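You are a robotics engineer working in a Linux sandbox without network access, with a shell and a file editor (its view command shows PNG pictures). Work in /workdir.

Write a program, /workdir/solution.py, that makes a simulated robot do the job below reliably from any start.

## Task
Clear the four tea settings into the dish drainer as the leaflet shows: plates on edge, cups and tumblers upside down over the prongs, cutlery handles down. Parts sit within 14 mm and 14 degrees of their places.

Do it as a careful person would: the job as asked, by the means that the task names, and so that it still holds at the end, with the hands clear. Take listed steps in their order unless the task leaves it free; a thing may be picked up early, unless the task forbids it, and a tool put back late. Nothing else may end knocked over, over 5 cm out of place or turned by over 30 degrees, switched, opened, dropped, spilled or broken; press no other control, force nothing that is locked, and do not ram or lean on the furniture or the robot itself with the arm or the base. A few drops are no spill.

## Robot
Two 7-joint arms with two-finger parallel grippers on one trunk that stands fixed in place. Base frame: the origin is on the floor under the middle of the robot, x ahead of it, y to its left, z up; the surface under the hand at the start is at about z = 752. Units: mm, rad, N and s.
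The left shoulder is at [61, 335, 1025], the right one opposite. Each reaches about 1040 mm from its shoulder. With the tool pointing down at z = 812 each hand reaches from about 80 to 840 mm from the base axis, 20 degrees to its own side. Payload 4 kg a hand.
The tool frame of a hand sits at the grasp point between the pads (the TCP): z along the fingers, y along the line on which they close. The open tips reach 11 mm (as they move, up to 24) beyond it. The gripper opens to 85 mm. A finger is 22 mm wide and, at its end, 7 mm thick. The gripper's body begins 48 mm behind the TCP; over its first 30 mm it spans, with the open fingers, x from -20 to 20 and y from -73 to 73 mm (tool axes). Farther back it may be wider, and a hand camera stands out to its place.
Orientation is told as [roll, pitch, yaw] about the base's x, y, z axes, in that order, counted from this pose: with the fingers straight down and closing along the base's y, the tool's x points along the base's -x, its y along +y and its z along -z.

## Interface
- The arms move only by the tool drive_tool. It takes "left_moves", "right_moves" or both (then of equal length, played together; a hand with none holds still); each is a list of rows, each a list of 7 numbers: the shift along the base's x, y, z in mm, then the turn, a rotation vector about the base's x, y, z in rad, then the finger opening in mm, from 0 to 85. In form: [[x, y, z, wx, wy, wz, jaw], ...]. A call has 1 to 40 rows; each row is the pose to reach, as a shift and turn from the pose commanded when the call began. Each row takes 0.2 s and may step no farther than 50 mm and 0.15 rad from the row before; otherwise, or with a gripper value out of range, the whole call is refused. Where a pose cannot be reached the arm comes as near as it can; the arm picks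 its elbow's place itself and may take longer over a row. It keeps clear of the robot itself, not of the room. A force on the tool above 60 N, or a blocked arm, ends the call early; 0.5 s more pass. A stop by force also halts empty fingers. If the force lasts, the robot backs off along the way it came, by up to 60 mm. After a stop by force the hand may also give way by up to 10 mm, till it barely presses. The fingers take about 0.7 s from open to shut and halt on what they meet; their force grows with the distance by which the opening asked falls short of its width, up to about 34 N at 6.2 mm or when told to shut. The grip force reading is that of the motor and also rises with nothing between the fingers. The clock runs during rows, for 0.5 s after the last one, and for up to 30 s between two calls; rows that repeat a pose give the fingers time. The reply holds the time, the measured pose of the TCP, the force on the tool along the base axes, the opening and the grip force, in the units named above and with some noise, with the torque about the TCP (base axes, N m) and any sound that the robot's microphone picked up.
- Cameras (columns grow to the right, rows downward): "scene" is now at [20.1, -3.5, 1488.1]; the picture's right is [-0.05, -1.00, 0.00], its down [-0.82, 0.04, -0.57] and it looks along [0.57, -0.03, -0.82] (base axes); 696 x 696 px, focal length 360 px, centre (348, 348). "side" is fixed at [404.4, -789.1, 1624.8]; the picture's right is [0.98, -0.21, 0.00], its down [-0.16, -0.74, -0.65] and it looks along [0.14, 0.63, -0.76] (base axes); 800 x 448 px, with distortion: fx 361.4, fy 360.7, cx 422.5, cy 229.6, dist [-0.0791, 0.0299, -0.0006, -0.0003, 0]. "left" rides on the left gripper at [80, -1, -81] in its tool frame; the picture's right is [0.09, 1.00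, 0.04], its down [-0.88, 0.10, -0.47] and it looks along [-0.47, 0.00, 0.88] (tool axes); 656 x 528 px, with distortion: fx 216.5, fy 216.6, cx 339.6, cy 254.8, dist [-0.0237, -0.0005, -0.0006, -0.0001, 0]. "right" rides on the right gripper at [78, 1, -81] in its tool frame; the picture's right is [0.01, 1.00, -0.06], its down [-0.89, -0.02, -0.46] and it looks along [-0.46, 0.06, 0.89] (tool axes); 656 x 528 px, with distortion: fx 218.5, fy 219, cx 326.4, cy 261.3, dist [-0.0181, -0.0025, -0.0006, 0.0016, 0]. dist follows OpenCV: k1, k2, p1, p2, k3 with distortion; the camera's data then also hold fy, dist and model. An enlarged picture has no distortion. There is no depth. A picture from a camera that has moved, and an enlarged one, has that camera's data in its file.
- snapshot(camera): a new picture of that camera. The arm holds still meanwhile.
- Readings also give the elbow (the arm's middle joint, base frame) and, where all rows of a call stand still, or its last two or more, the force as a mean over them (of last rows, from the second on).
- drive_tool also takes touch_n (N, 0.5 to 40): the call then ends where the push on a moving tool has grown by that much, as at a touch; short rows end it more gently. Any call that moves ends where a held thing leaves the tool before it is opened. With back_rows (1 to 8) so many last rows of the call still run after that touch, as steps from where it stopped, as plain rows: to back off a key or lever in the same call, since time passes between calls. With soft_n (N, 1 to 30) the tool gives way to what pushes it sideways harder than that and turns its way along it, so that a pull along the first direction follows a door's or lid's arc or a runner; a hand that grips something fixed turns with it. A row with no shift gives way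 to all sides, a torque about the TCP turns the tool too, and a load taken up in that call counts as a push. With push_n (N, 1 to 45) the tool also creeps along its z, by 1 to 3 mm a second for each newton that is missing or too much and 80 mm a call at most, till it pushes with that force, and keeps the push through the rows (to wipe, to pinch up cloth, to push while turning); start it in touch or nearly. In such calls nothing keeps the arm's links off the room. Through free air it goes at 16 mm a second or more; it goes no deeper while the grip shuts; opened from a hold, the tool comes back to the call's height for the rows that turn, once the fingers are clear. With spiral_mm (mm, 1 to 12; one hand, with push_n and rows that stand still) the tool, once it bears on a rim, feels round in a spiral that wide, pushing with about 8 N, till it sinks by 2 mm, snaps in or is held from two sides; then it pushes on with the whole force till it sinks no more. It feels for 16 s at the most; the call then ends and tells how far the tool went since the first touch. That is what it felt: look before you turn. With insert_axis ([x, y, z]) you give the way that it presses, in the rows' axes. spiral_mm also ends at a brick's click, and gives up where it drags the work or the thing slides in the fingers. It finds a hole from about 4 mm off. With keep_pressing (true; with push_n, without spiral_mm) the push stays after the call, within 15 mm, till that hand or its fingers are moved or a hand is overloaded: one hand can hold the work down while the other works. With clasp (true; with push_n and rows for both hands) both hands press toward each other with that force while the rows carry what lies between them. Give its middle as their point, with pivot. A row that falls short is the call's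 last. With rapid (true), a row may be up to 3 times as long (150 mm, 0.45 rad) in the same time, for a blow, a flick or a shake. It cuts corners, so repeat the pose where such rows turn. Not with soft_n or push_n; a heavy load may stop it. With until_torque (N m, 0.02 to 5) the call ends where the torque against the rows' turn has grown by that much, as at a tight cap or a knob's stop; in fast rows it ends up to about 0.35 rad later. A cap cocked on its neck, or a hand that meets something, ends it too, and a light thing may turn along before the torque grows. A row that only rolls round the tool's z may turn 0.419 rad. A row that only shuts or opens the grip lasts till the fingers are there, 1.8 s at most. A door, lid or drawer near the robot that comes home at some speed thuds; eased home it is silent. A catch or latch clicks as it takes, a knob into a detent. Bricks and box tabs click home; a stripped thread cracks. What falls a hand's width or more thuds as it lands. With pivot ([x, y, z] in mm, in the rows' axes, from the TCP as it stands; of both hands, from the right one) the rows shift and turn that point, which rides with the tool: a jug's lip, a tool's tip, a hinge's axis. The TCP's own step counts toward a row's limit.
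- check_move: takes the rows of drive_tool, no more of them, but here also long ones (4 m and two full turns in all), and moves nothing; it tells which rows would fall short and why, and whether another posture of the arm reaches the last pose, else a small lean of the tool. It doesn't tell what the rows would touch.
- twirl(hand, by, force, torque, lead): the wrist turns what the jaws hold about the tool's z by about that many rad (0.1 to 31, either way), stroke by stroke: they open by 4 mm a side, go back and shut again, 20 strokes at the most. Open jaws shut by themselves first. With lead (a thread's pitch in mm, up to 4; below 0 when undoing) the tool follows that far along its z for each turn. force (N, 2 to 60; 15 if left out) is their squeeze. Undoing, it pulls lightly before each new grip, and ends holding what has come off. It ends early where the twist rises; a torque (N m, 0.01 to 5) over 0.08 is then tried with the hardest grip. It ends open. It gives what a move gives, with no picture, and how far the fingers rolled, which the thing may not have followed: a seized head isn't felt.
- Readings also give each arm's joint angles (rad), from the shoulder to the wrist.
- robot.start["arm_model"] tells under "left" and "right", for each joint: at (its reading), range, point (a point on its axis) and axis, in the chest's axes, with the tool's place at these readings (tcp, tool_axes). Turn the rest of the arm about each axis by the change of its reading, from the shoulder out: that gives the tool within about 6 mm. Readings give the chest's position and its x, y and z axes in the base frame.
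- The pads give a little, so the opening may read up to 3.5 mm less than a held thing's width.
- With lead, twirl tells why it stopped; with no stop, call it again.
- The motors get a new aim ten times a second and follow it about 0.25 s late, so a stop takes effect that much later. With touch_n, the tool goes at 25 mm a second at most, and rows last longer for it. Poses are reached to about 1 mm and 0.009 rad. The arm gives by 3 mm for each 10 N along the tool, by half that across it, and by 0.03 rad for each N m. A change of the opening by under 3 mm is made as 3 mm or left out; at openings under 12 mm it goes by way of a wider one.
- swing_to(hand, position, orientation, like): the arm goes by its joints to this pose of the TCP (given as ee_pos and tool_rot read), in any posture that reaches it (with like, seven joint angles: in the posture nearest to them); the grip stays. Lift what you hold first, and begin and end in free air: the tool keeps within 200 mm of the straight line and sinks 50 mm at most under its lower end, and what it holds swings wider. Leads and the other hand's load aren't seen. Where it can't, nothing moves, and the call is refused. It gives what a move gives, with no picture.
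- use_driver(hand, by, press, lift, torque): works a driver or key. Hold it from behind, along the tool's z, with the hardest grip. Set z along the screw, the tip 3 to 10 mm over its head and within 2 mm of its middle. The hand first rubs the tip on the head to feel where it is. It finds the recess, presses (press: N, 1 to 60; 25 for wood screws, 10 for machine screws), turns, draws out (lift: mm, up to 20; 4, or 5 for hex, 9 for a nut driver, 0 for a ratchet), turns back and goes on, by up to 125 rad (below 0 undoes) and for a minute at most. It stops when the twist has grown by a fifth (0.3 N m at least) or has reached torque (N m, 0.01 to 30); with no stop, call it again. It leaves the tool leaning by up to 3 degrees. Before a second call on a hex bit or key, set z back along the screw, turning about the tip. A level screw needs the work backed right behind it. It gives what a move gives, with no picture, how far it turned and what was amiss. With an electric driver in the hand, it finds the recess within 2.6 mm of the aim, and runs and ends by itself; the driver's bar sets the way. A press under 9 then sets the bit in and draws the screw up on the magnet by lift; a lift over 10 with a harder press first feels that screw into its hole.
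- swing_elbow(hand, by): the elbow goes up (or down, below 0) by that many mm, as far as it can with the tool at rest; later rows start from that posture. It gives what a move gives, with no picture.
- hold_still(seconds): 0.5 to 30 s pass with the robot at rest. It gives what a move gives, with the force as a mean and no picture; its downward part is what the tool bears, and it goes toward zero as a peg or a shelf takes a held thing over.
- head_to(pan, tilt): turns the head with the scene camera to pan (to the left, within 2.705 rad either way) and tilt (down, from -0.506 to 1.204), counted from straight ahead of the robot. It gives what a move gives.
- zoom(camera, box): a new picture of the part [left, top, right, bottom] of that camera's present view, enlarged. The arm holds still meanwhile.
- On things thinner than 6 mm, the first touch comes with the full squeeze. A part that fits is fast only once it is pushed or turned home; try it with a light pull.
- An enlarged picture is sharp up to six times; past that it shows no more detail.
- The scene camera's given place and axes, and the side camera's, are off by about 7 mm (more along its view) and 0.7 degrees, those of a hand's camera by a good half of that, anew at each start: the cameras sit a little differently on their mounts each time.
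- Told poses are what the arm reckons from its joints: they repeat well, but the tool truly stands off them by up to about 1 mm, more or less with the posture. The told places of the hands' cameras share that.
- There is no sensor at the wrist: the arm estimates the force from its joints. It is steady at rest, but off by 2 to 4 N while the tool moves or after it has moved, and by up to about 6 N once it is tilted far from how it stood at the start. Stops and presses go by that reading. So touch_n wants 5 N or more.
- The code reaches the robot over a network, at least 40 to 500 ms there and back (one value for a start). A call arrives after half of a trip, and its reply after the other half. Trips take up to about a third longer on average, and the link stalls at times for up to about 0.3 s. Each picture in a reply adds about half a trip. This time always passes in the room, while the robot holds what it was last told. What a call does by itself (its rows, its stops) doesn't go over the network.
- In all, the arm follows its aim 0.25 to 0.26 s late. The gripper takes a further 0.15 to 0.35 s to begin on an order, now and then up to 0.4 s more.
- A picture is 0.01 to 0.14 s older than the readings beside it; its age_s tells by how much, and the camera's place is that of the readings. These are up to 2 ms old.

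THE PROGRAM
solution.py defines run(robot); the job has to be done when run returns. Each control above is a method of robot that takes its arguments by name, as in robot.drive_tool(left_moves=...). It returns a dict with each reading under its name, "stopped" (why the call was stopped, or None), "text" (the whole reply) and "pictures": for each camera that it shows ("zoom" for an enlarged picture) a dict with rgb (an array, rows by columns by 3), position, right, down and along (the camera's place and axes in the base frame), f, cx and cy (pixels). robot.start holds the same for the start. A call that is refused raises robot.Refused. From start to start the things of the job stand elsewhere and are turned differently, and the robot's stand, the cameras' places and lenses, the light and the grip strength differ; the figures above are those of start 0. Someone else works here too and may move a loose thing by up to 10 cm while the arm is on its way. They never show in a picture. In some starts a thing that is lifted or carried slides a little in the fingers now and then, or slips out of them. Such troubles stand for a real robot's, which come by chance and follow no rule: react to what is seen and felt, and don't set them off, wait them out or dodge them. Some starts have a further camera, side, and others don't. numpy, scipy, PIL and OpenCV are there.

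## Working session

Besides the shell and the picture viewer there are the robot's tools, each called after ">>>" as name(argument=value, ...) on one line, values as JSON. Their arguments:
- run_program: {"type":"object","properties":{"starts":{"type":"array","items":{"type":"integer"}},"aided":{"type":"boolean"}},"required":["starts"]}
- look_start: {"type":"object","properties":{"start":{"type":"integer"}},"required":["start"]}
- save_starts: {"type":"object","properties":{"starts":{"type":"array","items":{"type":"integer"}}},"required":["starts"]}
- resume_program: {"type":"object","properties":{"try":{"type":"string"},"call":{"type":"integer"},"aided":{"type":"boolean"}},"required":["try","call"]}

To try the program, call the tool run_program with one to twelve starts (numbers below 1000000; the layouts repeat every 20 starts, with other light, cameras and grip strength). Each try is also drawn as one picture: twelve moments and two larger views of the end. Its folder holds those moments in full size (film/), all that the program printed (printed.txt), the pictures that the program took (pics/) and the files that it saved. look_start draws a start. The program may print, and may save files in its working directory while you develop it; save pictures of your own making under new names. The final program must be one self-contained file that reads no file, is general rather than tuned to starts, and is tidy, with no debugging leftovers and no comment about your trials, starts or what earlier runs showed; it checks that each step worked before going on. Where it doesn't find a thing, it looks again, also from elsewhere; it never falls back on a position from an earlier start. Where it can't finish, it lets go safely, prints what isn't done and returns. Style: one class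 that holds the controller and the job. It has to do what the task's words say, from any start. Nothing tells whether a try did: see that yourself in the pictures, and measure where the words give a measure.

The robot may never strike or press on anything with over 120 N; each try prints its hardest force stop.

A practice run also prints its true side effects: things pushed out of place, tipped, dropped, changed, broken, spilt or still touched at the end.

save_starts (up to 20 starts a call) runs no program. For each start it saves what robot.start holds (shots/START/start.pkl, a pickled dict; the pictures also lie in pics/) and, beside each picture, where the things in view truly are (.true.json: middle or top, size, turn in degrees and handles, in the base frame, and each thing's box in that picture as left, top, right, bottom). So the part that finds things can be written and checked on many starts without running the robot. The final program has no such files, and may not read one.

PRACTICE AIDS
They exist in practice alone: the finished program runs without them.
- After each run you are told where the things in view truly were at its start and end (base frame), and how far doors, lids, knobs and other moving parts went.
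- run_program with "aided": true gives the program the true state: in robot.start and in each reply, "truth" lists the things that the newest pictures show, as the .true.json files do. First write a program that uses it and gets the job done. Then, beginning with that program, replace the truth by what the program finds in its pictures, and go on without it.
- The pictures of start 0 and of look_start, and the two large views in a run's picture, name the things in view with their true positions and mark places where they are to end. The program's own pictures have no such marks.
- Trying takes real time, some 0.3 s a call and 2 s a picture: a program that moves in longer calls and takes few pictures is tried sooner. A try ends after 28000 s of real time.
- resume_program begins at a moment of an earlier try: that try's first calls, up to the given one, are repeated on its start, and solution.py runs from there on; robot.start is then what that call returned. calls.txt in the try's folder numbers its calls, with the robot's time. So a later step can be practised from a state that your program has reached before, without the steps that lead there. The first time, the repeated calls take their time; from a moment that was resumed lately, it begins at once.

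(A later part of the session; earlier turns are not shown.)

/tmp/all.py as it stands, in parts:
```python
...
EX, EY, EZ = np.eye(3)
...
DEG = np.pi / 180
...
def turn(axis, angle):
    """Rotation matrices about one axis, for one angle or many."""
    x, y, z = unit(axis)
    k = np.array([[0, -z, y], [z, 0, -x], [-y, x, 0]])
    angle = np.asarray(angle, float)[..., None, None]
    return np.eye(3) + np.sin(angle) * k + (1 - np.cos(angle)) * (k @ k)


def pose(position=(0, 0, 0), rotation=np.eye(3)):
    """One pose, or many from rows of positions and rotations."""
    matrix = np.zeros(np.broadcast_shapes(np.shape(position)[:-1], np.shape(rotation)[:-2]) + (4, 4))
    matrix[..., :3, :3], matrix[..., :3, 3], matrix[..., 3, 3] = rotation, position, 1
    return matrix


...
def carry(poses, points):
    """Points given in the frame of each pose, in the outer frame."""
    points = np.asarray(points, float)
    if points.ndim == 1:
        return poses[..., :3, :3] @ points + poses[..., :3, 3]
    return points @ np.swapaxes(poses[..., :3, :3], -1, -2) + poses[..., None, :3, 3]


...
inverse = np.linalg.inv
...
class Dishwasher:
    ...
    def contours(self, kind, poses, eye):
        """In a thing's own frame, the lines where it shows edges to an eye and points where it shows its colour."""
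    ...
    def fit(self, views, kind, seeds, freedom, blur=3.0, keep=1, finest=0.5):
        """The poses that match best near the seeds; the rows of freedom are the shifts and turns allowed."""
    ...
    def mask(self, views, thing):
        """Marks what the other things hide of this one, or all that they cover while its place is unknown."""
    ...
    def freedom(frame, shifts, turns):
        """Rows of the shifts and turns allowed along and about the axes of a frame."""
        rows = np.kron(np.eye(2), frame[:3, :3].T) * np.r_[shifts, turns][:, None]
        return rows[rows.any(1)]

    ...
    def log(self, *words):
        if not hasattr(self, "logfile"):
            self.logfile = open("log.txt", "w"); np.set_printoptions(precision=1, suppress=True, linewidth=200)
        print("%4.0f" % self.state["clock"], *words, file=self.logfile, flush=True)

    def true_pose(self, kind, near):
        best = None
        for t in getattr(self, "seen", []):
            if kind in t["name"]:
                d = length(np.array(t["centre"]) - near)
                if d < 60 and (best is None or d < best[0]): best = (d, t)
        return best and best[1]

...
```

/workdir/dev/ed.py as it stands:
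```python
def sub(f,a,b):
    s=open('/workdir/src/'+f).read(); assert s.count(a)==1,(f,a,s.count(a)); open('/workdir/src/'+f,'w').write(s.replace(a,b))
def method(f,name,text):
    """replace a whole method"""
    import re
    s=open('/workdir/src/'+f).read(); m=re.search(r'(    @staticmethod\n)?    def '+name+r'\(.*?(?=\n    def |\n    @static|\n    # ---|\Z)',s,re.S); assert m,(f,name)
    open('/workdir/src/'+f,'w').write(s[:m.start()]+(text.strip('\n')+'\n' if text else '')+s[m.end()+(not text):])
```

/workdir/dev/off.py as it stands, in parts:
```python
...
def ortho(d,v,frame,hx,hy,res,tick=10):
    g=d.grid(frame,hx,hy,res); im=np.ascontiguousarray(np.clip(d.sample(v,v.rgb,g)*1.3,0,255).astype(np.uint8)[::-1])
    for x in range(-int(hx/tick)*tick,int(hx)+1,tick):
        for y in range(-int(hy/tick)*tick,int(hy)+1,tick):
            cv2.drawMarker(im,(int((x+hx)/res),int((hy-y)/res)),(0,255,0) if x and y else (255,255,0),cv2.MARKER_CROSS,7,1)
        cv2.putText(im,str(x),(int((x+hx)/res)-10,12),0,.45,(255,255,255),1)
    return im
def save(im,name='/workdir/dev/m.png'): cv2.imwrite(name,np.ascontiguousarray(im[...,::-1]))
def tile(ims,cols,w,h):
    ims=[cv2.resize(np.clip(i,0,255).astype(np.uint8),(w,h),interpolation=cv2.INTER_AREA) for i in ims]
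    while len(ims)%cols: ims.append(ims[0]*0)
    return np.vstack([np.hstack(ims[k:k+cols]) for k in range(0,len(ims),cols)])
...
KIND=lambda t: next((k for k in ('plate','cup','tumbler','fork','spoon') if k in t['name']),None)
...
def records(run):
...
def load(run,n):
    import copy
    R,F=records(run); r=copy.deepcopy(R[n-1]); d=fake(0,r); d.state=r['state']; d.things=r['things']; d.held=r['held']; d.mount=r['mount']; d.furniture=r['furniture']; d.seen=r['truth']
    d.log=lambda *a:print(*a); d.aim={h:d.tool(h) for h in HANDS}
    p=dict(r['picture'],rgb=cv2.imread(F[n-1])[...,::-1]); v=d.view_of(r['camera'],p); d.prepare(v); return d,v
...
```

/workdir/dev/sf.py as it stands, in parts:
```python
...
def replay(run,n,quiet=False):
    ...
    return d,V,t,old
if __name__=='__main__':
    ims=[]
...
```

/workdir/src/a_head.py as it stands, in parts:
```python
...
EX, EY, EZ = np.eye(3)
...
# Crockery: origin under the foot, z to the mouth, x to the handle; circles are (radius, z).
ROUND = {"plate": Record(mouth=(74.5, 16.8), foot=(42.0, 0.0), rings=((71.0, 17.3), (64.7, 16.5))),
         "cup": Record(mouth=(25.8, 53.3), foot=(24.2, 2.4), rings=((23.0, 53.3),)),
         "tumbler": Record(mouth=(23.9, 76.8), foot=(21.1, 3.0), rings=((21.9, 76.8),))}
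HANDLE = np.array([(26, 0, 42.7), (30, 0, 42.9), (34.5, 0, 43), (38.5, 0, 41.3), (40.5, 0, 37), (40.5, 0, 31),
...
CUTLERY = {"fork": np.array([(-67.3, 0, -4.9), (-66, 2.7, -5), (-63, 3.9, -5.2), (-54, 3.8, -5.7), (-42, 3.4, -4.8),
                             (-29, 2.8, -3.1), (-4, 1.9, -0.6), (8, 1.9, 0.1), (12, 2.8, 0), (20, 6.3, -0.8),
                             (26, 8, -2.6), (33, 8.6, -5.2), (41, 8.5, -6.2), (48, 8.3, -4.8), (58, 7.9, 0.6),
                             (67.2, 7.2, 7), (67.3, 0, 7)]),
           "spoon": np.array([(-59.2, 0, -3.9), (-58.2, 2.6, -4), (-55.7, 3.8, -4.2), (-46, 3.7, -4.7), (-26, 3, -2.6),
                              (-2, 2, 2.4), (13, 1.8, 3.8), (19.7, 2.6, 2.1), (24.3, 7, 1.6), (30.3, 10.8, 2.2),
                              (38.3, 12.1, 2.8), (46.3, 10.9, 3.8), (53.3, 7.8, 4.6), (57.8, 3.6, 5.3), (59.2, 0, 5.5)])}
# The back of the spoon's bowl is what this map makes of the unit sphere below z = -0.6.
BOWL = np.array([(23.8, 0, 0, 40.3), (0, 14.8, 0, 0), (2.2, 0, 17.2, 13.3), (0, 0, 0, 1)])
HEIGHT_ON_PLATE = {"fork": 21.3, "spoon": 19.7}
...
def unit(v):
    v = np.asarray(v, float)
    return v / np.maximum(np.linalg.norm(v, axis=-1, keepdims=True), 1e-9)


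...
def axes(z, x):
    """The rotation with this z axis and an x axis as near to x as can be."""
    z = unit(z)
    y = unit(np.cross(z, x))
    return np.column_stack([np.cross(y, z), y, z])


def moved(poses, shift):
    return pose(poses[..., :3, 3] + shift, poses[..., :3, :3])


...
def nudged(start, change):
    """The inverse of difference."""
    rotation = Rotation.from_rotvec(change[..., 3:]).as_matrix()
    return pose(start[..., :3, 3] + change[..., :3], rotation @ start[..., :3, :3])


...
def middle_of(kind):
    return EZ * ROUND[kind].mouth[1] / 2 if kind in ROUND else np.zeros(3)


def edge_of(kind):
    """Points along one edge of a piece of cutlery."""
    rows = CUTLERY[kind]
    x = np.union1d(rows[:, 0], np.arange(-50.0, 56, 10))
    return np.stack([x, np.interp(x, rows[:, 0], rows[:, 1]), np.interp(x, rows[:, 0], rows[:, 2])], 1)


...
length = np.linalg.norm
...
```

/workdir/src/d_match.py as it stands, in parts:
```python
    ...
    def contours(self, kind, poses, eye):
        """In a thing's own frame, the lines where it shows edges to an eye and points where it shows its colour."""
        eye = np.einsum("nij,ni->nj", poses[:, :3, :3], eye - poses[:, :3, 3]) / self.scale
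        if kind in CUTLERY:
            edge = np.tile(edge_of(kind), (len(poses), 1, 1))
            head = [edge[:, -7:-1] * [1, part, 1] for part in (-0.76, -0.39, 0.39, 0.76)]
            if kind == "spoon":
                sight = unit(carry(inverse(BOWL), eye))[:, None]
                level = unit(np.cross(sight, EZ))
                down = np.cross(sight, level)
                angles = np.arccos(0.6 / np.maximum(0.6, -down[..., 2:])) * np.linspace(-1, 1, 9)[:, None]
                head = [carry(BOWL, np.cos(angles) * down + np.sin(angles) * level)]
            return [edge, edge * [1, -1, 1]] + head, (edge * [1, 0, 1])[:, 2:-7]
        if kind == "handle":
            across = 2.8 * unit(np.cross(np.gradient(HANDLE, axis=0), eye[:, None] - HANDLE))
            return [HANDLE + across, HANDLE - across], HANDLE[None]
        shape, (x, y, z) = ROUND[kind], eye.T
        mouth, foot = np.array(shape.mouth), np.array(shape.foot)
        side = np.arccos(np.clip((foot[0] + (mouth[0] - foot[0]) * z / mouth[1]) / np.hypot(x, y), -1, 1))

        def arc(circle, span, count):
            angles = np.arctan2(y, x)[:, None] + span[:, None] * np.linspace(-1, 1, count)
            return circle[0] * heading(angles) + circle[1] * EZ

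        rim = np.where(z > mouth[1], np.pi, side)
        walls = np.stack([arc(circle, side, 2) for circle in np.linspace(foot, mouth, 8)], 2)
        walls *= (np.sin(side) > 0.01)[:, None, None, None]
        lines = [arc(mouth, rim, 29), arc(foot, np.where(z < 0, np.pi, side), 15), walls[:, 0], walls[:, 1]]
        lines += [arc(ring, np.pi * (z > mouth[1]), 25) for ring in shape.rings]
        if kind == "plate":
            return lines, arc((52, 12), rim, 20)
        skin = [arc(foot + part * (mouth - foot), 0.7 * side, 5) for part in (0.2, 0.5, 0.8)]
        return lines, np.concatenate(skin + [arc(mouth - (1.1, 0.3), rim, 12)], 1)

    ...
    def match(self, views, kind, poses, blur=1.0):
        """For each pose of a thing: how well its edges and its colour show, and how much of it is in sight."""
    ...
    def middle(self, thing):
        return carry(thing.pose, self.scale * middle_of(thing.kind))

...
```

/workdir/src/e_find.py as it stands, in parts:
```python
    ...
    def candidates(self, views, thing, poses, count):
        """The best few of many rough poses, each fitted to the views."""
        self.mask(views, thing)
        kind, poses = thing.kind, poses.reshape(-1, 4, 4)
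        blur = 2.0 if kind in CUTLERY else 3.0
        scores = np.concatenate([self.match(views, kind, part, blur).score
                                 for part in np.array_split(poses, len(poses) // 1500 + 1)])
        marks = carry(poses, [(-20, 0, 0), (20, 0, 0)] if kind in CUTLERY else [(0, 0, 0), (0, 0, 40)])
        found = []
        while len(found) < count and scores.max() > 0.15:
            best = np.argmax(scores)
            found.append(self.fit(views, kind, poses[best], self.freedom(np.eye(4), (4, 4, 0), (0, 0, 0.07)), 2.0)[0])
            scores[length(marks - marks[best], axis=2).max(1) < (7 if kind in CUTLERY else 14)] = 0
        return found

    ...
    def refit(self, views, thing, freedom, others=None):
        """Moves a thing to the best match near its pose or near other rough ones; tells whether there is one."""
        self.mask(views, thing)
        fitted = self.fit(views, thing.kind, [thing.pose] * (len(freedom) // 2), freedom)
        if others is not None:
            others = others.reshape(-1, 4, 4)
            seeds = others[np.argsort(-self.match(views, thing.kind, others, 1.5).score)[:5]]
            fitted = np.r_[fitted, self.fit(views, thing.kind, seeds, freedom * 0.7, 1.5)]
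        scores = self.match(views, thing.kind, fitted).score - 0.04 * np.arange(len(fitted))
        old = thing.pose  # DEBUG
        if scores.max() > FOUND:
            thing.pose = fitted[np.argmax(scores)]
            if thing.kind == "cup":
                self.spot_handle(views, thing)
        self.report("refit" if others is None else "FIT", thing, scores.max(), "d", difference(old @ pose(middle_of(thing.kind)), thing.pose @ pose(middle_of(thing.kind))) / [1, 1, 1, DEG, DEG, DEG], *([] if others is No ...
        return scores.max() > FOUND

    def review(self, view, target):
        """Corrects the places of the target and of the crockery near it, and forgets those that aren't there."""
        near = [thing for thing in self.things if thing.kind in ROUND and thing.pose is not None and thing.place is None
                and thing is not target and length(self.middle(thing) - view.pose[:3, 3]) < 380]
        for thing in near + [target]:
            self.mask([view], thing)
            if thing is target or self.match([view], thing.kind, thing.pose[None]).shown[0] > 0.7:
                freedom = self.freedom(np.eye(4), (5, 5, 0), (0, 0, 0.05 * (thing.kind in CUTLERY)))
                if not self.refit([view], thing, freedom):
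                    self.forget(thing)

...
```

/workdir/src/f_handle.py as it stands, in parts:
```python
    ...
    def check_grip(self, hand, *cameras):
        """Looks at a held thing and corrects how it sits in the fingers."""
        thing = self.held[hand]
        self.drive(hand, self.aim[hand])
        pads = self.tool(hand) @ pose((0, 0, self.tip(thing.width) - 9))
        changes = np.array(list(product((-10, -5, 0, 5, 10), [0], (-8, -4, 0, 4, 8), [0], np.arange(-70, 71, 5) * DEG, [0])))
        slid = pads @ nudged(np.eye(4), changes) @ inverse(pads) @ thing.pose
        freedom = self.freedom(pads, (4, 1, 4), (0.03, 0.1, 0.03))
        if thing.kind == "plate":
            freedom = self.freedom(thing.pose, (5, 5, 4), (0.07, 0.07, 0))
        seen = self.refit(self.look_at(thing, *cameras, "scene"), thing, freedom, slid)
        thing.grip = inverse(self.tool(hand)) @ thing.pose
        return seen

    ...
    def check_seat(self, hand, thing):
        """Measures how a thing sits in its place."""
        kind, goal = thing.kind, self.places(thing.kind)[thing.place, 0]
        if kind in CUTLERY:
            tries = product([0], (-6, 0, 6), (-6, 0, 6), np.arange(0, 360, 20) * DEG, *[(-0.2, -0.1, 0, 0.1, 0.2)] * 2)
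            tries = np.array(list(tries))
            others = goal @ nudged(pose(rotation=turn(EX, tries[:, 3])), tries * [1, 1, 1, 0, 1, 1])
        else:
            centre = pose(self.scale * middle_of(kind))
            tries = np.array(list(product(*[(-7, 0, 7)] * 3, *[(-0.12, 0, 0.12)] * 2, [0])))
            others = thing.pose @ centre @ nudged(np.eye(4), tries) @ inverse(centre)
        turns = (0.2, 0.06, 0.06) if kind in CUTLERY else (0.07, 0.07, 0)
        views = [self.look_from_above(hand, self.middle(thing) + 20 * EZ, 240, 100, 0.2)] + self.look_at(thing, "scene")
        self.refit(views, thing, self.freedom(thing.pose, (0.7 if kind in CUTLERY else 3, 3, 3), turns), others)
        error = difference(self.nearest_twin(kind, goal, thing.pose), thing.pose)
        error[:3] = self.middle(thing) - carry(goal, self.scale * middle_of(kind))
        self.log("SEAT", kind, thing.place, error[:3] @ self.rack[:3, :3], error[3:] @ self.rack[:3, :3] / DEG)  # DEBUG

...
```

View /workdir/dev/m.png

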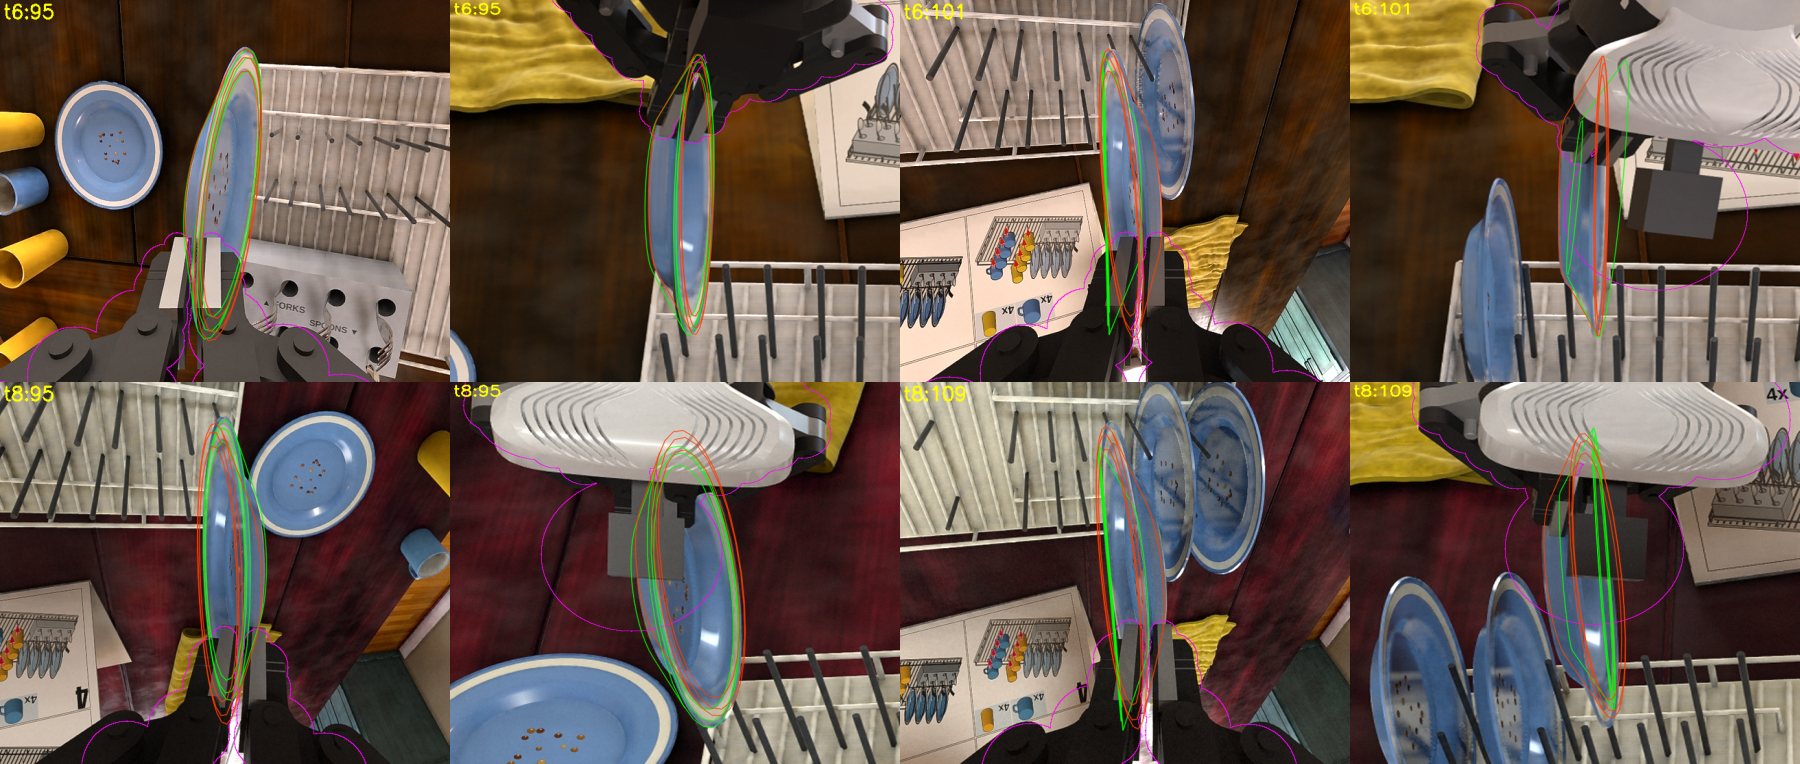

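```bash
cd /workdir && export OMP_NUM_THREADS=1 && grep FIT runs/018_start20/log.txt | sed 's/  */ /g' | cut -c1-150; cat > dev/t9.py <<'E'
from off import *
import re
ims=[]
for l in [l for l in open('/workdir/runs/018_start20/log.txt') if 'FIT' in l][::2]:
    n=int(re.search(r'v(\d+)',l)[1]); d,v=load('018_start20',n); k=l.split()[3]; t=[t for t in d.held.values() if t and t.kind==k][0]
    d.mask([v],t); P=d.fit([v],k,[t.pose]*4,d.freedom(t.pose,(3,0,3),(0,.03,0)))[0]
    print(carry(inverse(P),v.pose[:3,3]), d.scale)
    F=P@pose(rotation=turn(EX,90*DEG))@np.diag([d.scale]*3+[1]); res=.08
    im=ortho(d,v,F,72,14,res,10)
    for line in d.contours(k,P[None],v.pose[:3,3])[0]:
        for x,y,z in line[0]: cv2.circle(im,(int((x+72)/res),int((14-z)/res)),2,(255,0,0),-1)
    ims.append(im)
save(np.vstack(ims))
E
python3 -W ignore dev/t9.py
```

```text
 98 v23 FIT spoon 0.57 [ 398. 61. 1225.] y137 t64 | err [-1.6 1. -5. ] y137 t62 [-2.3 0.8 2.3] d [-2. 0.4 -4.8 -2.5 -1.5 -1.5] 0 0.37 0.67
 113 v25 FIT spoon 0.60 [ 399. 58. 1225.] y78 t151 | err [-1.4 0.9 -3.3] y75 t153 [ 3.4 0.7 -2.9] d [-0.6 -2.4 -5.7 -0.1 -2.7 -1.3] 0 0.47 0.66
 137 v29 FIT fork 0.70 [ 399. -57. 1228.] y57 t51 | err [-2.1 2.8 -1.8] y57 t52 [ 4.3 -6.5 3.7] d [-1.1 2.8 -1.7 0.7 0.8 1.3] 0 0.54 0.78
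 141 v31 FIT fork 0.67 [ 401. -59. 1229.] y67 t21 | err [ 0.8 1.9 -3.6] y66 t20 [ 0.8 -2.5 4.5] d [ 0.5 1.1 -0.2 1.1 0.9 1. ] 0 0.67 0.65
[ -1.07 472.53   9.  ] 0.9607639464631794
[  2.54 473.54   0.61] 0.9607639464631794
```

View /workdir/dev/m.png

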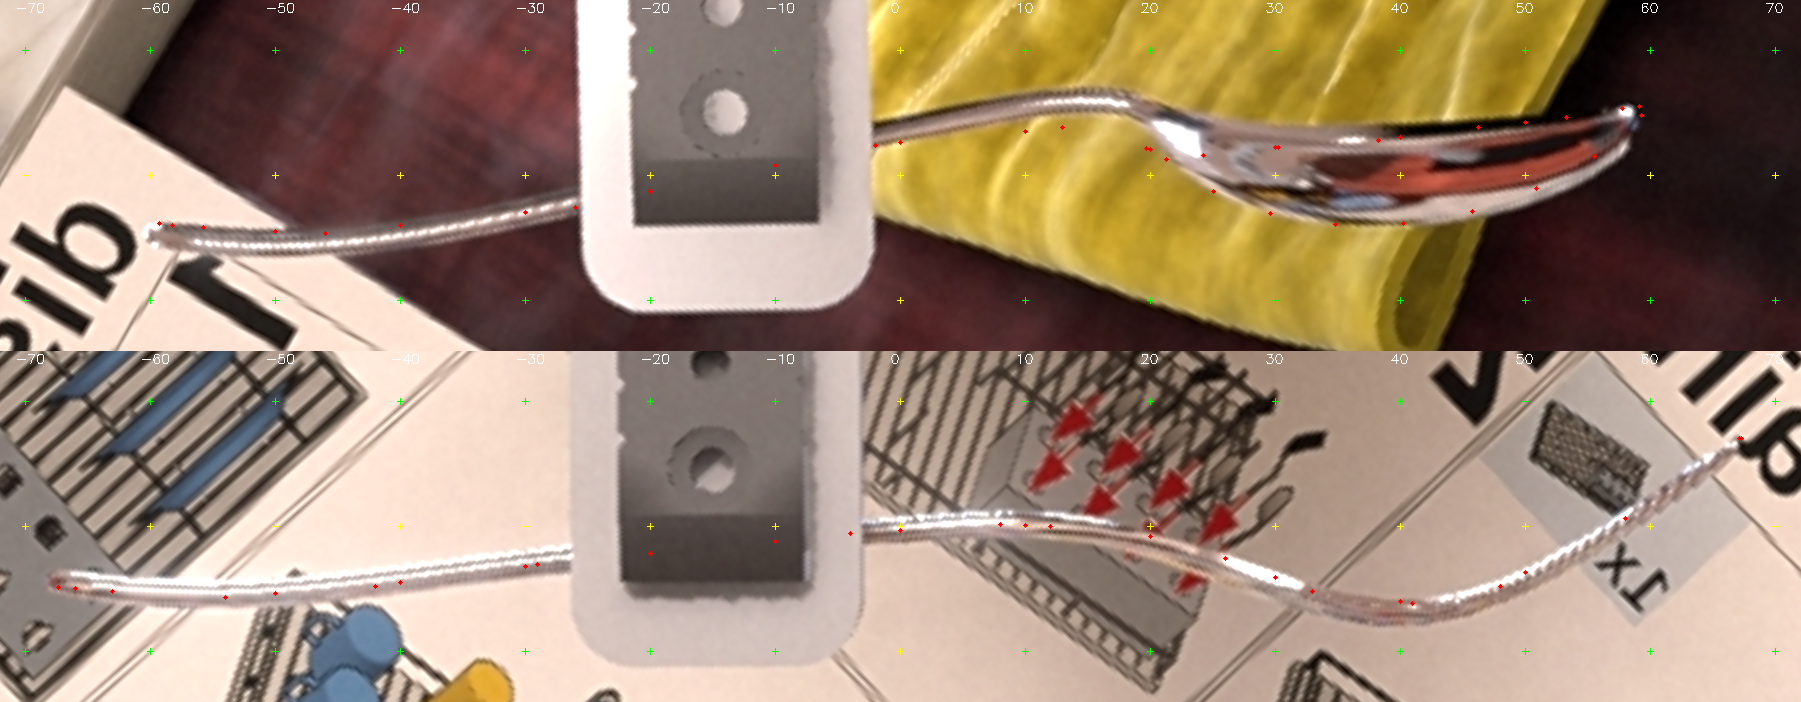

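```bash
cd /workdir && python3 - <<'E'
import sys,re; sys.path.insert(0,'dev')
from ed import *
s=open('src/a_head.py').read()
a=s.index('           "spoon": np.array([(-59.2'); b=s.index('# The back of the spoon')
s=s[:a]+'''           "spoon": np.array([(-59.2, 0, -5), (-58.2, 2.6, -5.1), (-55.7, 3.7, -5.4), (-46, 3.6, -5.5), (-26, 2.9, -2.7),
                              (-2, 2, 2.8), (13, 1.8, 5.6), (19.7, 2.6, 5.1), (24.3, 7, 4), (30.3, 10.8, 3.4),
                              (38.3, 12.1, 3.2), (46.3, 10.9, 3.5), (53.3, 7.8, 4.1), (57.8, 3.6, 4.7), (59.2, 0, 4.8)])}
'''+s[b:]
s=s.replace('(2.2, 0, 17.2, 13.3)','(0.3, 0, 19.5, 15.3)')
open('src/a_head.py','w').write(s)
sub('d_match.py','''            edge = np.tile(edge_of(kind), (len(poses), 1, 1))
            head = [edge[:, -7:-1] * [1, part, 1] for part in (-0.76, -0.39, 0.39, 0.76)]
''','''            _, beside, above = unit(eye * [0, 1, 1]).T[..., None, None]
            spine = edge_of(kind) * [1, 0, 1]
            across = edge_of(kind) * EY * np.sign(above) - 1.1 * beside * EZ
            head = [(spine + part * across)[:, -7:-1] * (np.abs(above) > 0.3) for part in (-0.76, -0.39, 0.39, 0.76)]
''')
sub('d_match.py','return [edge, edge * [1, -1, 1]] + head, (edge * [1, 0, 1])[:, 2:-7]','return [spine + across, spine - across] + head, spine[None, 2:-7]')
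sub('d_match.py','lines += [arc(ring, np.pi * (z > mouth[1]), 25) for ring in shape.rings]','lines += [arc(ring, np.pi * (z > mouth[1] + 0.3 * np.hypot(x, y)), 25) for ring in shape.rings]')
method('d_match.py','fit','''
    def fit(self, views, kind, seeds, freedom, blur=3.0, stiffness=0.005):
        """The pose that matches best near the seeds, at a cost that grows with the freedom it uses."""
        seeds, pivot = np.reshape(seeds, (-1, 4, 4)), freedom.pivot
        changes, count, reach = np.zeros((len(seeds), 6)), 14 * np.count_nonzero(freedom.spread), 1.0
        while reach * blur > 0.125:
            draws = self.random.normal(size=(len(seeds), max(count, 200 // len(seeds)), 6))
            draws *= reach * self.random.choice([0.0, 0.3, 0.8], draws.shape) * (freedom.spread > 0)
            draws[:, 0] = 0
            draws = (draws + changes[:, None]).reshape(-1, 6)
            tried = nudged(np.eye(4), draws * freedom.spread) @ inverse(pivot)
            tried = np.repeat(seeds @ pivot, len(draws) // len(seeds), 0) @ tried
            scores = self.match(views, kind, tried, max(0.5, reach * blur)).score - stiffness * (draws ** 2).sum(1)
            scores = scores.reshape(len(seeds), -1)
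            order = np.argsort(-scores.max(1))[:max(1, int(0.75 * len(seeds)))]
            best = order * scores.shape[1] + scores.argmax(1)[order]
            seeds, changes, reach = seeds[order], draws[best], 0.78 * reach
        return tried[best[0]]
''')
method('e_find.py','freedom','''
    def freedom(self, kind, frame, shifts, turns, pivot=None):
        """The shifts and turns open to a thing at this pose: about a pivot, or else its middle and the base's axes."""
        pivot = pose(carry(frame, self.scale * middle_of(kind))) if pivot is None else pivot
        return Record(pivot=inverse(frame) @ pivot, spread=np.r_[shifts, turns])
''')
sub('e_find.py','found.append(self.fit(views, kind, poses[best], self.freedom(np.eye(4), (4, 4, 0), (0, 0, 0.07)), 2.0)[0])',
 'found.append(self.fit(views, kind, poses[best], self.freedom(kind, poses[best], (4, 4, 0), (0, 0, 0.07)), 2))')
sub('e_find.py','''        fitted = self.fit(views, thing.kind, [thing.pose] * (len(freedom) // 2), freedom)
''','''        fitted = [self.fit(views, thing.kind, [thing.pose] * (1 if others is None else 4), freedom)]
''')
sub('e_find.py','''            fitted = np.r_[fitted, self.fit(views, thing.kind, seeds, freedom * 0.7, 1.5)]
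        scores = self.match(views, thing.kind, fitted).score - 0.04 * np.arange(len(fitted))''','''            fitted.append(self.fit(views, thing.kind, seeds, freedom, 1.5))
        scores = self.match(views, thing.kind, np.array(fitted)).score - 0.06 * np.arange(len(fitted))''')
sub('e_find.py','freedom = self.freedom(np.eye(4), (5, 5, 0)','freedom = self.freedom(thing.kind, thing.pose, (5, 5, 0)')
sub('f_handle.py','''        freedom = self.freedom(pads, (4, 1, 4), (0.03, 0.1, 0.03))
        if thing.kind == "plate":
            freedom = self.freedom(thing.pose, (5, 5, 4), (0.07, 0.07, 0))
''','''        freedom = self.freedom(thing.kind, thing.pose, (2.5, 0.6, 2.5), (0.012, 0.06, 0.015), pads)
''')
sub('f_handle.py','''        turns = (0.2, 0.06, 0.06) if kind in CUTLERY else (0.07, 0.07, 0)
''','''        freedom = self.freedom(kind, thing.pose, (3, 3, 1), (0.04, 0.04, 0.1 * (kind in CUTLERY)))
''')
sub('f_handle.py','self.refit(views, thing, self.freedom(thing.pose, (0.7 if kind in CUTLERY else 3, 3, 3), turns), others)','self.refit(views, thing, freedom, others)')
E
cat > dev/t10.py <<'E'
from sf import *
from multiprocessing import Pool
def one(a):
    run,n=a; d,V,t,old=replay(run,n,True); o=[x for x in d.out if 'FIT' in x][0]
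    cen=lambda P:carry(P,d.scale*(middle_of(t.kind)+[10.2*(t.kind=='cup'),0,1.1*(t.kind=='plate')]))
    T=d.true_pose(t.kind,cen(old))
    if not T or length(cen(old)-T['centre'])>30: return None
    ang=lambda P:abs(np.arccos(P[2,2])/DEG-T.get('tilt',0))
    sc=d.fit(V[-1:],t.kind,t.pose,d.freedom(t.kind,t.pose,(3,3,0),(0,0,0),V[-1].pose),2)
    return (t.kind,'seat' if 'SEAT' in ' '.join(d.out) else 'meet' if len(V)==3 else 'over'),np.r_[cen(t.pose)-T['centre'],ang(t.pose),length(cen(old)-T['centre']),ang(old),float(o.split()[3]),((cen(sc)-T['centre'])@V[-1].pose[:3,:3])[:2]],(run,n),o
if __name__=='__main__':
    J=[(p.split('/')[-2],int(re.search(r'v(\d+)',l)[1])) for a in sys.argv[1:] for p in sorted(glob.glob(f'/workdir/runs/{a}/log.txt')) for l in open(p) if ' FIT ' in l]
    R=[r for r in Pool(2).map(one,J,20) if r]; pickle.dump(R,open('/tmp/fits.pkl','wb')); np.set_printoptions(precision=1)
    for k in sorted({r[0] for r in R}):
        A=np.array([r[1] for r in R if r[0]==k]); print(*k,len(A),'mean',A[:,:4].mean(0),'sd',A[:,:3].std(0),'max %.1f %.0f'%(length(A[:,:3],axis=1).max(),A[:,3].max()),'prior %.1f max %.0f %.0f'%(A[:,4].mean(),A[:,4].max(),A[:,5].max()),'score>%.2f'%A[:,6].min(),'scene',A[:,7:].mean(0),A[:,7:].std(0))
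    for r in R:
        if length(r[1][:3])>5 or r[1][3]>7 or (r[1][4]>6 and r[0][1]!='seat'): print(r[2][0][-2:],r[0][1],r[3][:140])
E
cd dev; export OMP_NUM_THREADS=1 OPENBLAS_NUM_THREADS=1; time python3 -W ignore t10.py '018_start?'
```

```text
cup meet 10 mean [-0.3  0.4 -0.4  0.4] sd [0.6 1.3 1.3] max 3.2 1 prior 1.4 max 2 0 score>0.62 scene [-1.7  1.8] [1.5 1.7]
cup over 10 mean [-0.2  0.8  0.4  3.1] sd [1.5 1.4 2.6] max 9.1 12 prior 1.8 max 5 1 score>0.39 scene [-1.9 -0.8] [2.  1.1]
cup seat 10 mean [-0.1  1.9  1.8  2.3] sd [1.9 1.2 2.9] max 11.1 6 prior 4.7 max 10 0 score>0.49 scene [-4.2 -1.1] [1.2 1. ]
fork meet 18 mean [-0.  -0.2 -1.   2.6] sd [0.6 1.3 1.4] max 3.8 6 prior 1.7 max 5 6 score>0.51 scene [-0.1  0.7] [1.5 1.5]
fork over 18 mean [ 0.3 -0.8  1.5  1.2] sd [0.4 1.1 1.8] max 6.0 4 prior 2.7 max 5 1 score>0.56 scene [ 0.7 -1.5] [1.2 2. ]
fork seat 18 mean [-0.3 -0.5  2.4  1.1] sd [0.6 1.3 1.4] max 4.8 3 prior 4.1 max 9 8 score>0.47 scene [ 0.5 -0.8] [1.3 1. ]
plate over 32 mean [ 3.1 -1.7 -1.8  2.8] sd [3.6 2.3 4.8] max 15.8 7 prior 5.6 max 16 6 score>0.56 scene [ 1.8 -0. ] [2.5 3. ]
plate seat 17 mean [-0.4  0.5  0.4  0.6] sd [1.4 0.5 1.6] max 3.9 2 prior 3.3 max 6 3 score>0.65 scene [-0.2  0.1] [0.5 1.9]
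spoon meet 18 mean [-0.1 -0.3 -0.5  1.1] sd [0.7 1.2 0.9] max 3.2 3 prior 1.3 max 3 2 score>0.51 scene [0.1 1.1] [1.3 1.5]
spoon over 18 mean [-0.2 -0.4 -0.7  0.9] sd [0.5 0.6 0.9] max 2.5 2 prior 1.4 max 3 2 score>0.52 scene [0.1 0.3] [0.7 1.3]
spoon seat 18 mean [-0.2 -1.2  0.3  1.3] sd [0.7 1.3 1. ] max 3.6 4 prior 2.4 max 4 2 score>0.44 scene [1.3 0.3] [1.4 0.8]
tumbler meet 12 mean [-0.5  0.2 -0.4  0.6] sd [0.6 1.  0.8] max 2.7 1 prior 1.4 max 2 1 score>0.61 scene [-0.5  1. ] [1.6 0.7]
tumbler over 12 mean [0.6 0.9 0.2 0.8] sd [0.7 0.7 0.4] max 2.4 2 prior 1.9 max 5 2 score>0.68 scene [-1.4 -0.4] [0.7 0.5]
tumbler seat 12 mean [0.5 1.3 0.6 1. ] sd [0.8 0.7 0.8] max 2.8 2 prior 2.3 max 4 0 score>0.75 scene [-1.5 -0.8] [0.8 0.6]
t0 over  v44 FIT cup 0.46 [ 502. -185. 840.] y-97 t176 | err [-4. 4.4 6.9] y-100 t179 d [-4.3 4.8 6.6 -2.6 -2.5 -0. ] 1 0.00 0.00
t0 seat  v46 FIT cup 0.51 [ 504. -188. 798.] y-100 t179 | err [-5. 4.5 8.9] y-101 t180 d [-1.6 1.3 0.2 -0.6 -0.3 -2.5] 0 0.00 0.00
t1 over  v26 FIT cup 0.55 [ 583. -150. 821.] y-98 t168 | err [ 0.5 1.5 -2.4] y-98 t180 d [ 0.8 0.2 -3.1 9.3 7.6 -0.3] 0 0.00 0.00
t1 seat  v37 FIT cup 0.54 [ 390. -127. 784.] y-97 t179 | err [-0.5 2.9 4.3] y-95 t180 d [ 0.8 -1.3 -1.3 1.5 0.2 0. ] 0 0.00 0.00
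t5 over  v62 FIT fork 0.72 [482. 75. 908.] y-38 t90 | err [-0.1 -2.6 5.4] y57 t91 [-0.6 9.9 -0.8] d [-0.5 -4.4 3.2 0.6 0.4 0.2] 0 0.77 0.55
t6 over  v103 FIT plate 0.61 [568. 31. 923.] y179 t90 | err [ 6.6 -5.1 -7.2] y25 t84 d [ 0.5 0.2 -0.2 -0.1 -0. 0. ] 0 0.74 0.31
t6 over  v105 FIT plate 0.59 [566. 31. 922.] y-180 t91 | err [ 7.6 -4.6 -8.6] y22 t85 d [-1.3 0.1 -0.2 0. 0.4 0. ] 0 0.72 0.29
t6 over  v107 FIT plate 0.58 [564. 32. 924.] y180 t91 | err [ 5.7 -4.3 -7.7] y23 t84 d [-2.9 0.4 1. 0.4 1. -0.4] 0 0.72 0.26
t6 over  v109 FIT plate 0.59 [567. 31. 924.] y179 t90 | err [ 5.8 -5.3 -7.5] y24 t84 d [ 0.2 -0.3 1.5 -0.1 -0.2 0.2] 0 0.71 0.32
t6 over  v111 FIT plate 0.59 [567. 29. 921.] y178 t90 | err [ 8.9 -5.4 -11.1] y24 t84 d [-0.6 0.4 -0.3 0. 0.3 0. ] 0 0.73 0.28
t6 over  v113 FIT plate 0.60 [563. 29. 917.] y180 t90 | err [ 5.1 -4.2 -14.3] y19 t85 d [-5.5 0.5 -3. 0.4 2.8 -0.4] 0 0.70 0.36
t6 over  v115 FIT plate 0.62 [569. 28. 920.] y179 t90 | err [ 6. -4.7 -12.9] y23 t84 d [ 1.3 0.8 -0. 0.5 -1.2 -0.3] 0 0.73 0.36
t8 over  v95 FIT plate 0.78 [628. 267. 920.] y-172 t91 | err [-0.4 0.3 2. ] y-176 t91 d [-1.5 2.8 -3.5 1. 1.6 0.4] 0 0.80 0.72
t8 over  v103 FIT plate 0.64 [635. 218. 927.] y-175 t90 | err [ 6.3 -3.8 6.1] y-178 t84 d [ 2.3 0.3 3.3 0.2 -1.2 -0. ] 0 0.77 0.52
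t8 over  v111 FIT plate 0.58 [635. 172. 926.] y-177 t90 | err [ 7.4 -3.8 2. ] y19 t85 d [ 0.8 -1.3 0.8 -0.4 -0.8 -0.4] 0 0.71 0.28
t8 over  v113 FIT plate 0.56 [641. 172. 925.] y-176 t90 | err [ 4.2 -4. -2. ] y22 t85 d [ 6.2 0.8 0.9 0.2 -3.6 0.2] 0 0.64 0.12
t8 over  v115 FIT plate 0.57 [636. 171. 925.] y-176 t90 | err [ 7.6 -3.9 -1.2] y19 t84 d [ 0.5 -0.2 1.3 -0.5 -0.1 0.6] 0 0.66 0.37
t8 over  v117 FIT plate 0.59 [639. 173. 925.] y-176 t90 | err [ 9.7 -4. -1.6] y15 t85 d [ 4. 0.4 0.8 -0.1 -1.3 0.3] 0 0.69 0.38
t8 over  v119 FIT plate 0.59 [640. 172. 928.] y-177 t90 | err [10.9 -3.1 -1. ] y16 t85 d [ 4.5 -0.1 3. -0.1 -3. 0.2] 0 0.70 0.35
real	1m21.140s
user	2m28.092s
sys	0m3.681s
```

```bash
cd /workdir && export OMP_NUM_THREADS=1 && cat > dev/jumps.py <<'E'
from off import *
for a in sys.argv[1:]:
  for p in sorted(glob.glob(f'/workdir/runs/{a}/views.pkl')):
    run=p.split('/')[-2]; R,_=records(run); known=[]
    for r in R:
        for t in r['truth']:
            c=np.array(t['centre']); k=KIND(t) or t['name']
            if r['rack'] is None: continue
            l=carry(inverse(r['rack']),c)
            if l[2]>60 or (KIND(t) and abs(l[0])<215 and abs(l[1])<150): continue
            if not any(k==k2 and length(c-c2)<3 for k2,c2 in known):
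                known.append((k,c))
                if r['n']>21: print(run,r['n'],r['state']['clock'],k,c,t.get('tilt'),'nearest',min([length(c-c2).round() for k2,c2 in known[:-1] if k2==k]))
E
python3 dev/jumps.py '018_start?' '017*'; grep -B7 -A6 "TROUBLE" runs/018_start7/log.txt | sed 's/  */ /g' | cut -c1-130; python3 -W ignore dev/sf.py 4 018_start0 44 018_start1 26 37 018_start2 35 | cut -c1-100
```

```text
018_start7 99 671.5 plate [838. 254. 765.] 0 nearest 72.0
 649 seated at -3.5 [1.8, -1.2, 4.6] (3, -0.5, 3)
 662 v97 FIT plate 0.82 [716. 112. 843.] y170 t87 | err [ 0.1 1.3 -0.2] y176 t87 d [ 2.6 2.6 -0.9 -2.7 0.1 -0.2] 0 0.54 0.98
 662 SEAT plate 0 [-3.1 1. -3.8] [-0. -2.8 -0. ]
 662 ===== plate
 668 v98 refit plate 1.02 [764. 248. 765.] y-0 t0 | err [-2. 0.3 -0.1] y-91 t0 d [-2.2 -0.8 0. 0. 0. 0. ]
 668 pick left rim cost 0.8 z [ 0.3 0.2 -1. ] jaw 34 [ 0.2 0.8 -0.1 1.2 0.4 0.9 -2.6]
 672 v99 refit plate 0.06 [764. 248. 765.] y-0 t0 d [0. 0. 0. 0. 0. 0.]
 672 TROUBLE something is no longer where it was
 678 v100 found plate 0.87 [835. 253. 765.] y2 t0 | err [-3.1 -0.7 0.1] y-91 t0 
 678 ===== plate
 684 v102 refit plate 1.03 [835. 255. 765.] y2 t0 | err [-2.9 1.4 0.1] y-91 t0 d [0.3 2.1 0. 0. 0. 0. ]
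 684 pick left rim cost 0.2 z [ 0.5 0. -0.9] jaw 22 [-0.2 0.9 -0.6 1.4 1. 0.6 -2.5]
 688 v103 refit plate 0.91 [834. 256. 765.] y2 t0 | err [-3.9 1.6 0.1] y-91 t0 d [-1.1 0.2 0. 0. 0. 0. ]
 692 gripped 11.2 want 4.0 [-0.5, -0.9, 1.4]
 v44 FIT cup 0.46 [ 502. -185. 840.] y-97 t176 | err [-4. 4.4 6.9] y-100 t179 d [-4.3 4.8 6.6 -2.6 -
 v26 FIT cup 0.55 [ 583. -150. 821.] y-98 t168 | err [ 0.5 1.5 -2.4] y-98 t180 d [ 0.8 0.2 -3.1 9.3 
 v37 FIT cup 0.54 [ 390. -127. 784.] y-97 t179 | err [-0.5 2.9 4.3] y-95 t180 d [ 0.8 -1.3 -1.3 1.5 
SEAT cup 3 [1.1 0.9 2.9] [-0.4 1.3 0.2]
 v35 FIT cup 0.58 [ 556. -212. 829.] y-99 t177 d [ 0.6 -0.3 -0.2 2.6 0.9 -0. ] 0 0.00 0.00
```

View /workdir/dev/m.png

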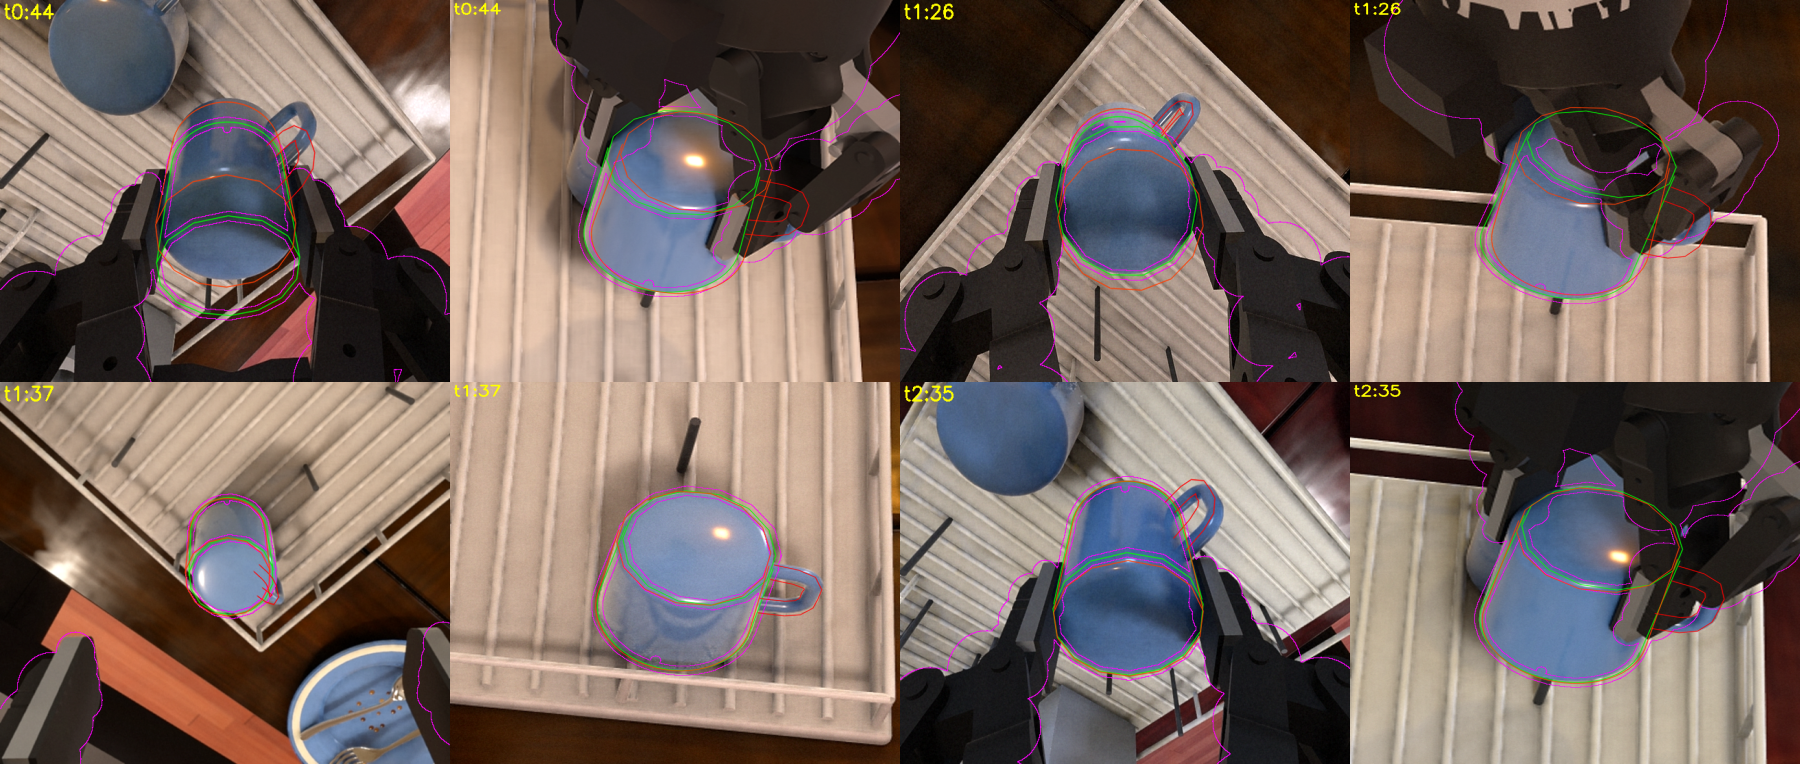

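```bash
cd /workdir && python3 - <<'E'
import sys,re; sys.path.insert(0,'dev')
from ed import *
sub('a_head.py','foot=(42.0, 0.0), ','foot=(44.0, 1.0), sole=(42.0, 0.0), ')
sub('a_head.py','foot=(24.2, 2.4), ','foot=(24.2, 4.0), sole=(23.0, 2.0), ')
sub('a_head.py','foot=(21.1, 3.0), ','foot=(21.1, 4.0), sole=(20.6, 2.0), ')
sub('d_match.py','arc(foot, np.where(z < 0, np.pi, side), 15)','arc(shape.sole, np.where(z < 0, np.pi, side), 25)')
E
cd dev; cat > t11.py <<'E'
from off import *
import re
from multiprocessing import Pool
def go(kind):
    S=[]; rng=np.random.default_rng(0)
    for p in sorted(glob.glob('/workdir/runs/018_start?/log.txt')):
        run=p.split('/')[-2]
        for l in open(p):
            m=re.search(r'v(\d+) +(FIT|refit) '+kind+r' \S+ \[(.*?)\].*err \[(.*?)\]',l)
            if not m or length([float(x) for x in m[4].split()])>3.5 or rng.random()>(.7 if m[2]=='FIT' else .04): continue
            n=int(m[1]); cnt=len(l.split(']')[-1].split())-1 if m[2]=='FIT' else 1
            V=[load(run,k) for k in range(n-cnt+1,n+1)]; d=V[-1][0]; V=[v for _,v in V]; c=np.array([float(x) for x in m[3].split()])
            R=records(run)[0]; t=min([t for t in R[min(n,len(R)-1)]['things'] if t.pose is not None and t.kind==kind],key=lambda t:length(d.middle(t)-c))
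            u=min([t for t in d.things if t.pose is not None and t.kind==kind],key=lambda t:length(d.middle(t)-c))
            cen=carry(u.pose,d.scale*(middle_of(kind)+[10.2*(kind=='cup'),0,1.1*(kind=='plate')])); T=d.true_pose(kind,cen)
            if not T: continue
            d.mask(V,u); S.append([d,V,moved(u.pose,T['centre']-cen) if cnt>1 else u.pose])
    sh=ROUND[kind]; sh.mouth,sh.foot,sh.sole,sh.rings=(np.array(x,float) for x in (sh.mouth,sh.foot,sh.sole,sh.rings))
    def total(b): return np.mean([d.match(V,kind,P[None],b).score[0] for d,V,P in S])
    log=[len(S)]
    for it,(b,st) in enumerate(((1,.8),(1,.6),(.7,.4),(.7,.3),(.5,.2),(.5,.2))):
        for s in S: d,V,P=s; w=len(V)>1; s[2]=d.fit(V,kind,[P],d.freedom(kind,P,(1,1,w*.7),(.015*w,.015*w,.015*w)),1.5)
        cur=total(b); log.append(round(cur,3))
        for rep in range(2):
          for arr,idx in [(a,i) for a in (sh.mouth,sh.foot,sh.sole,*sh.rings) for i in (0,1) if not (a is sh.foot and i)]:
            for sg in (1,-1):
                arr[idx]+=sg*st; t=total(b)
                if t>cur+3e-4: cur=t; break
                arr[idx]-=sg*st
    return kind,*log,round(cur,3),sh
for r in Pool(2,maxtasksperchild=1).map(go,list(ROUND),1): print(*r)
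E
export OMP_NUM_THREADS=1 OPENBLAS_NUM_THREADS=1; time python3 -W ignore t11.py; grep -h "SEAT plate" ../runs/018*/log.txt | cut -c10-70 | head -8;  grep -h -A4 "place.*" ../runs/018_start[0-3]/log.txt | grep -o "seated at [-0-9.]*" | cut -c10- | tr '\n' ' '
```

```text
plate 23 0.773 0.808 0.722 0.726 0.671 0.674 0.674 namespace(mouth=array([74.5, 16. ]), foot=array([42.4,  1. ]), sole=array([41.5,  0. ]), rings=array([[70.8, 16.6],
       [64.7, 15.9]]))
cup 18 0.643 0.674 0.602 0.603 0.531 0.531 0.531 namespace(mouth=array([25. , 54.1]), foot=array([23.4,  4. ]), sole=array([23.6,  2. ]), rings=array([[23. , 53.6]]))
tumbler 31 0.78 0.807 0.732 0.733 0.663 0.665 0.665 namespace(mouth=array([23.1, 77.9]), foot=array([21.1,  4. ]), sole=array([20.6,  1.8]), rings=array([[21.9, 76.8]]))
 plate 0 [-4.1  2.5 -3. ] [-0.  -3.5  0.3]
 plate 1 [-3.1  2.5 -4.3] [-0.  -3.2  0. ]
 plate 2 [-0.5 -0.6  6.2] [-0.  -1.4  1.6]
 plate 3 [-2.5  0.7  2.2] [-0.  -3.9  0.1]
 plate 0 [-3.   1.2 -3.2] [-0.  -3.   0.5]
 plate 1 [-3.4  2.1 -2.2] [-0.  -2.9  0.1]
 plate 2 [-4.2  3.3 -6.4] [-0.  -3.2 -0.3]
 plate 3 [-2.1  3.5 -0.1] [-0.  -1.9  0.1]
 1.0  -0.5  6.8  -1.5  0.2  -1.5  -0.7  0.3  2.3  3.1  1.6  -1.6  -1.2  -0.9  -1.0  2.0  0.2  0.5  -0.1  0.2  0.5  -0.7  -1.4  0.2  -2.4  0.2  -1.6  0.5  -0.6  -0.1  -0.8  -0.4 
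real	0m38.106s
user	0m50.830s
sys	0m2.827s
```

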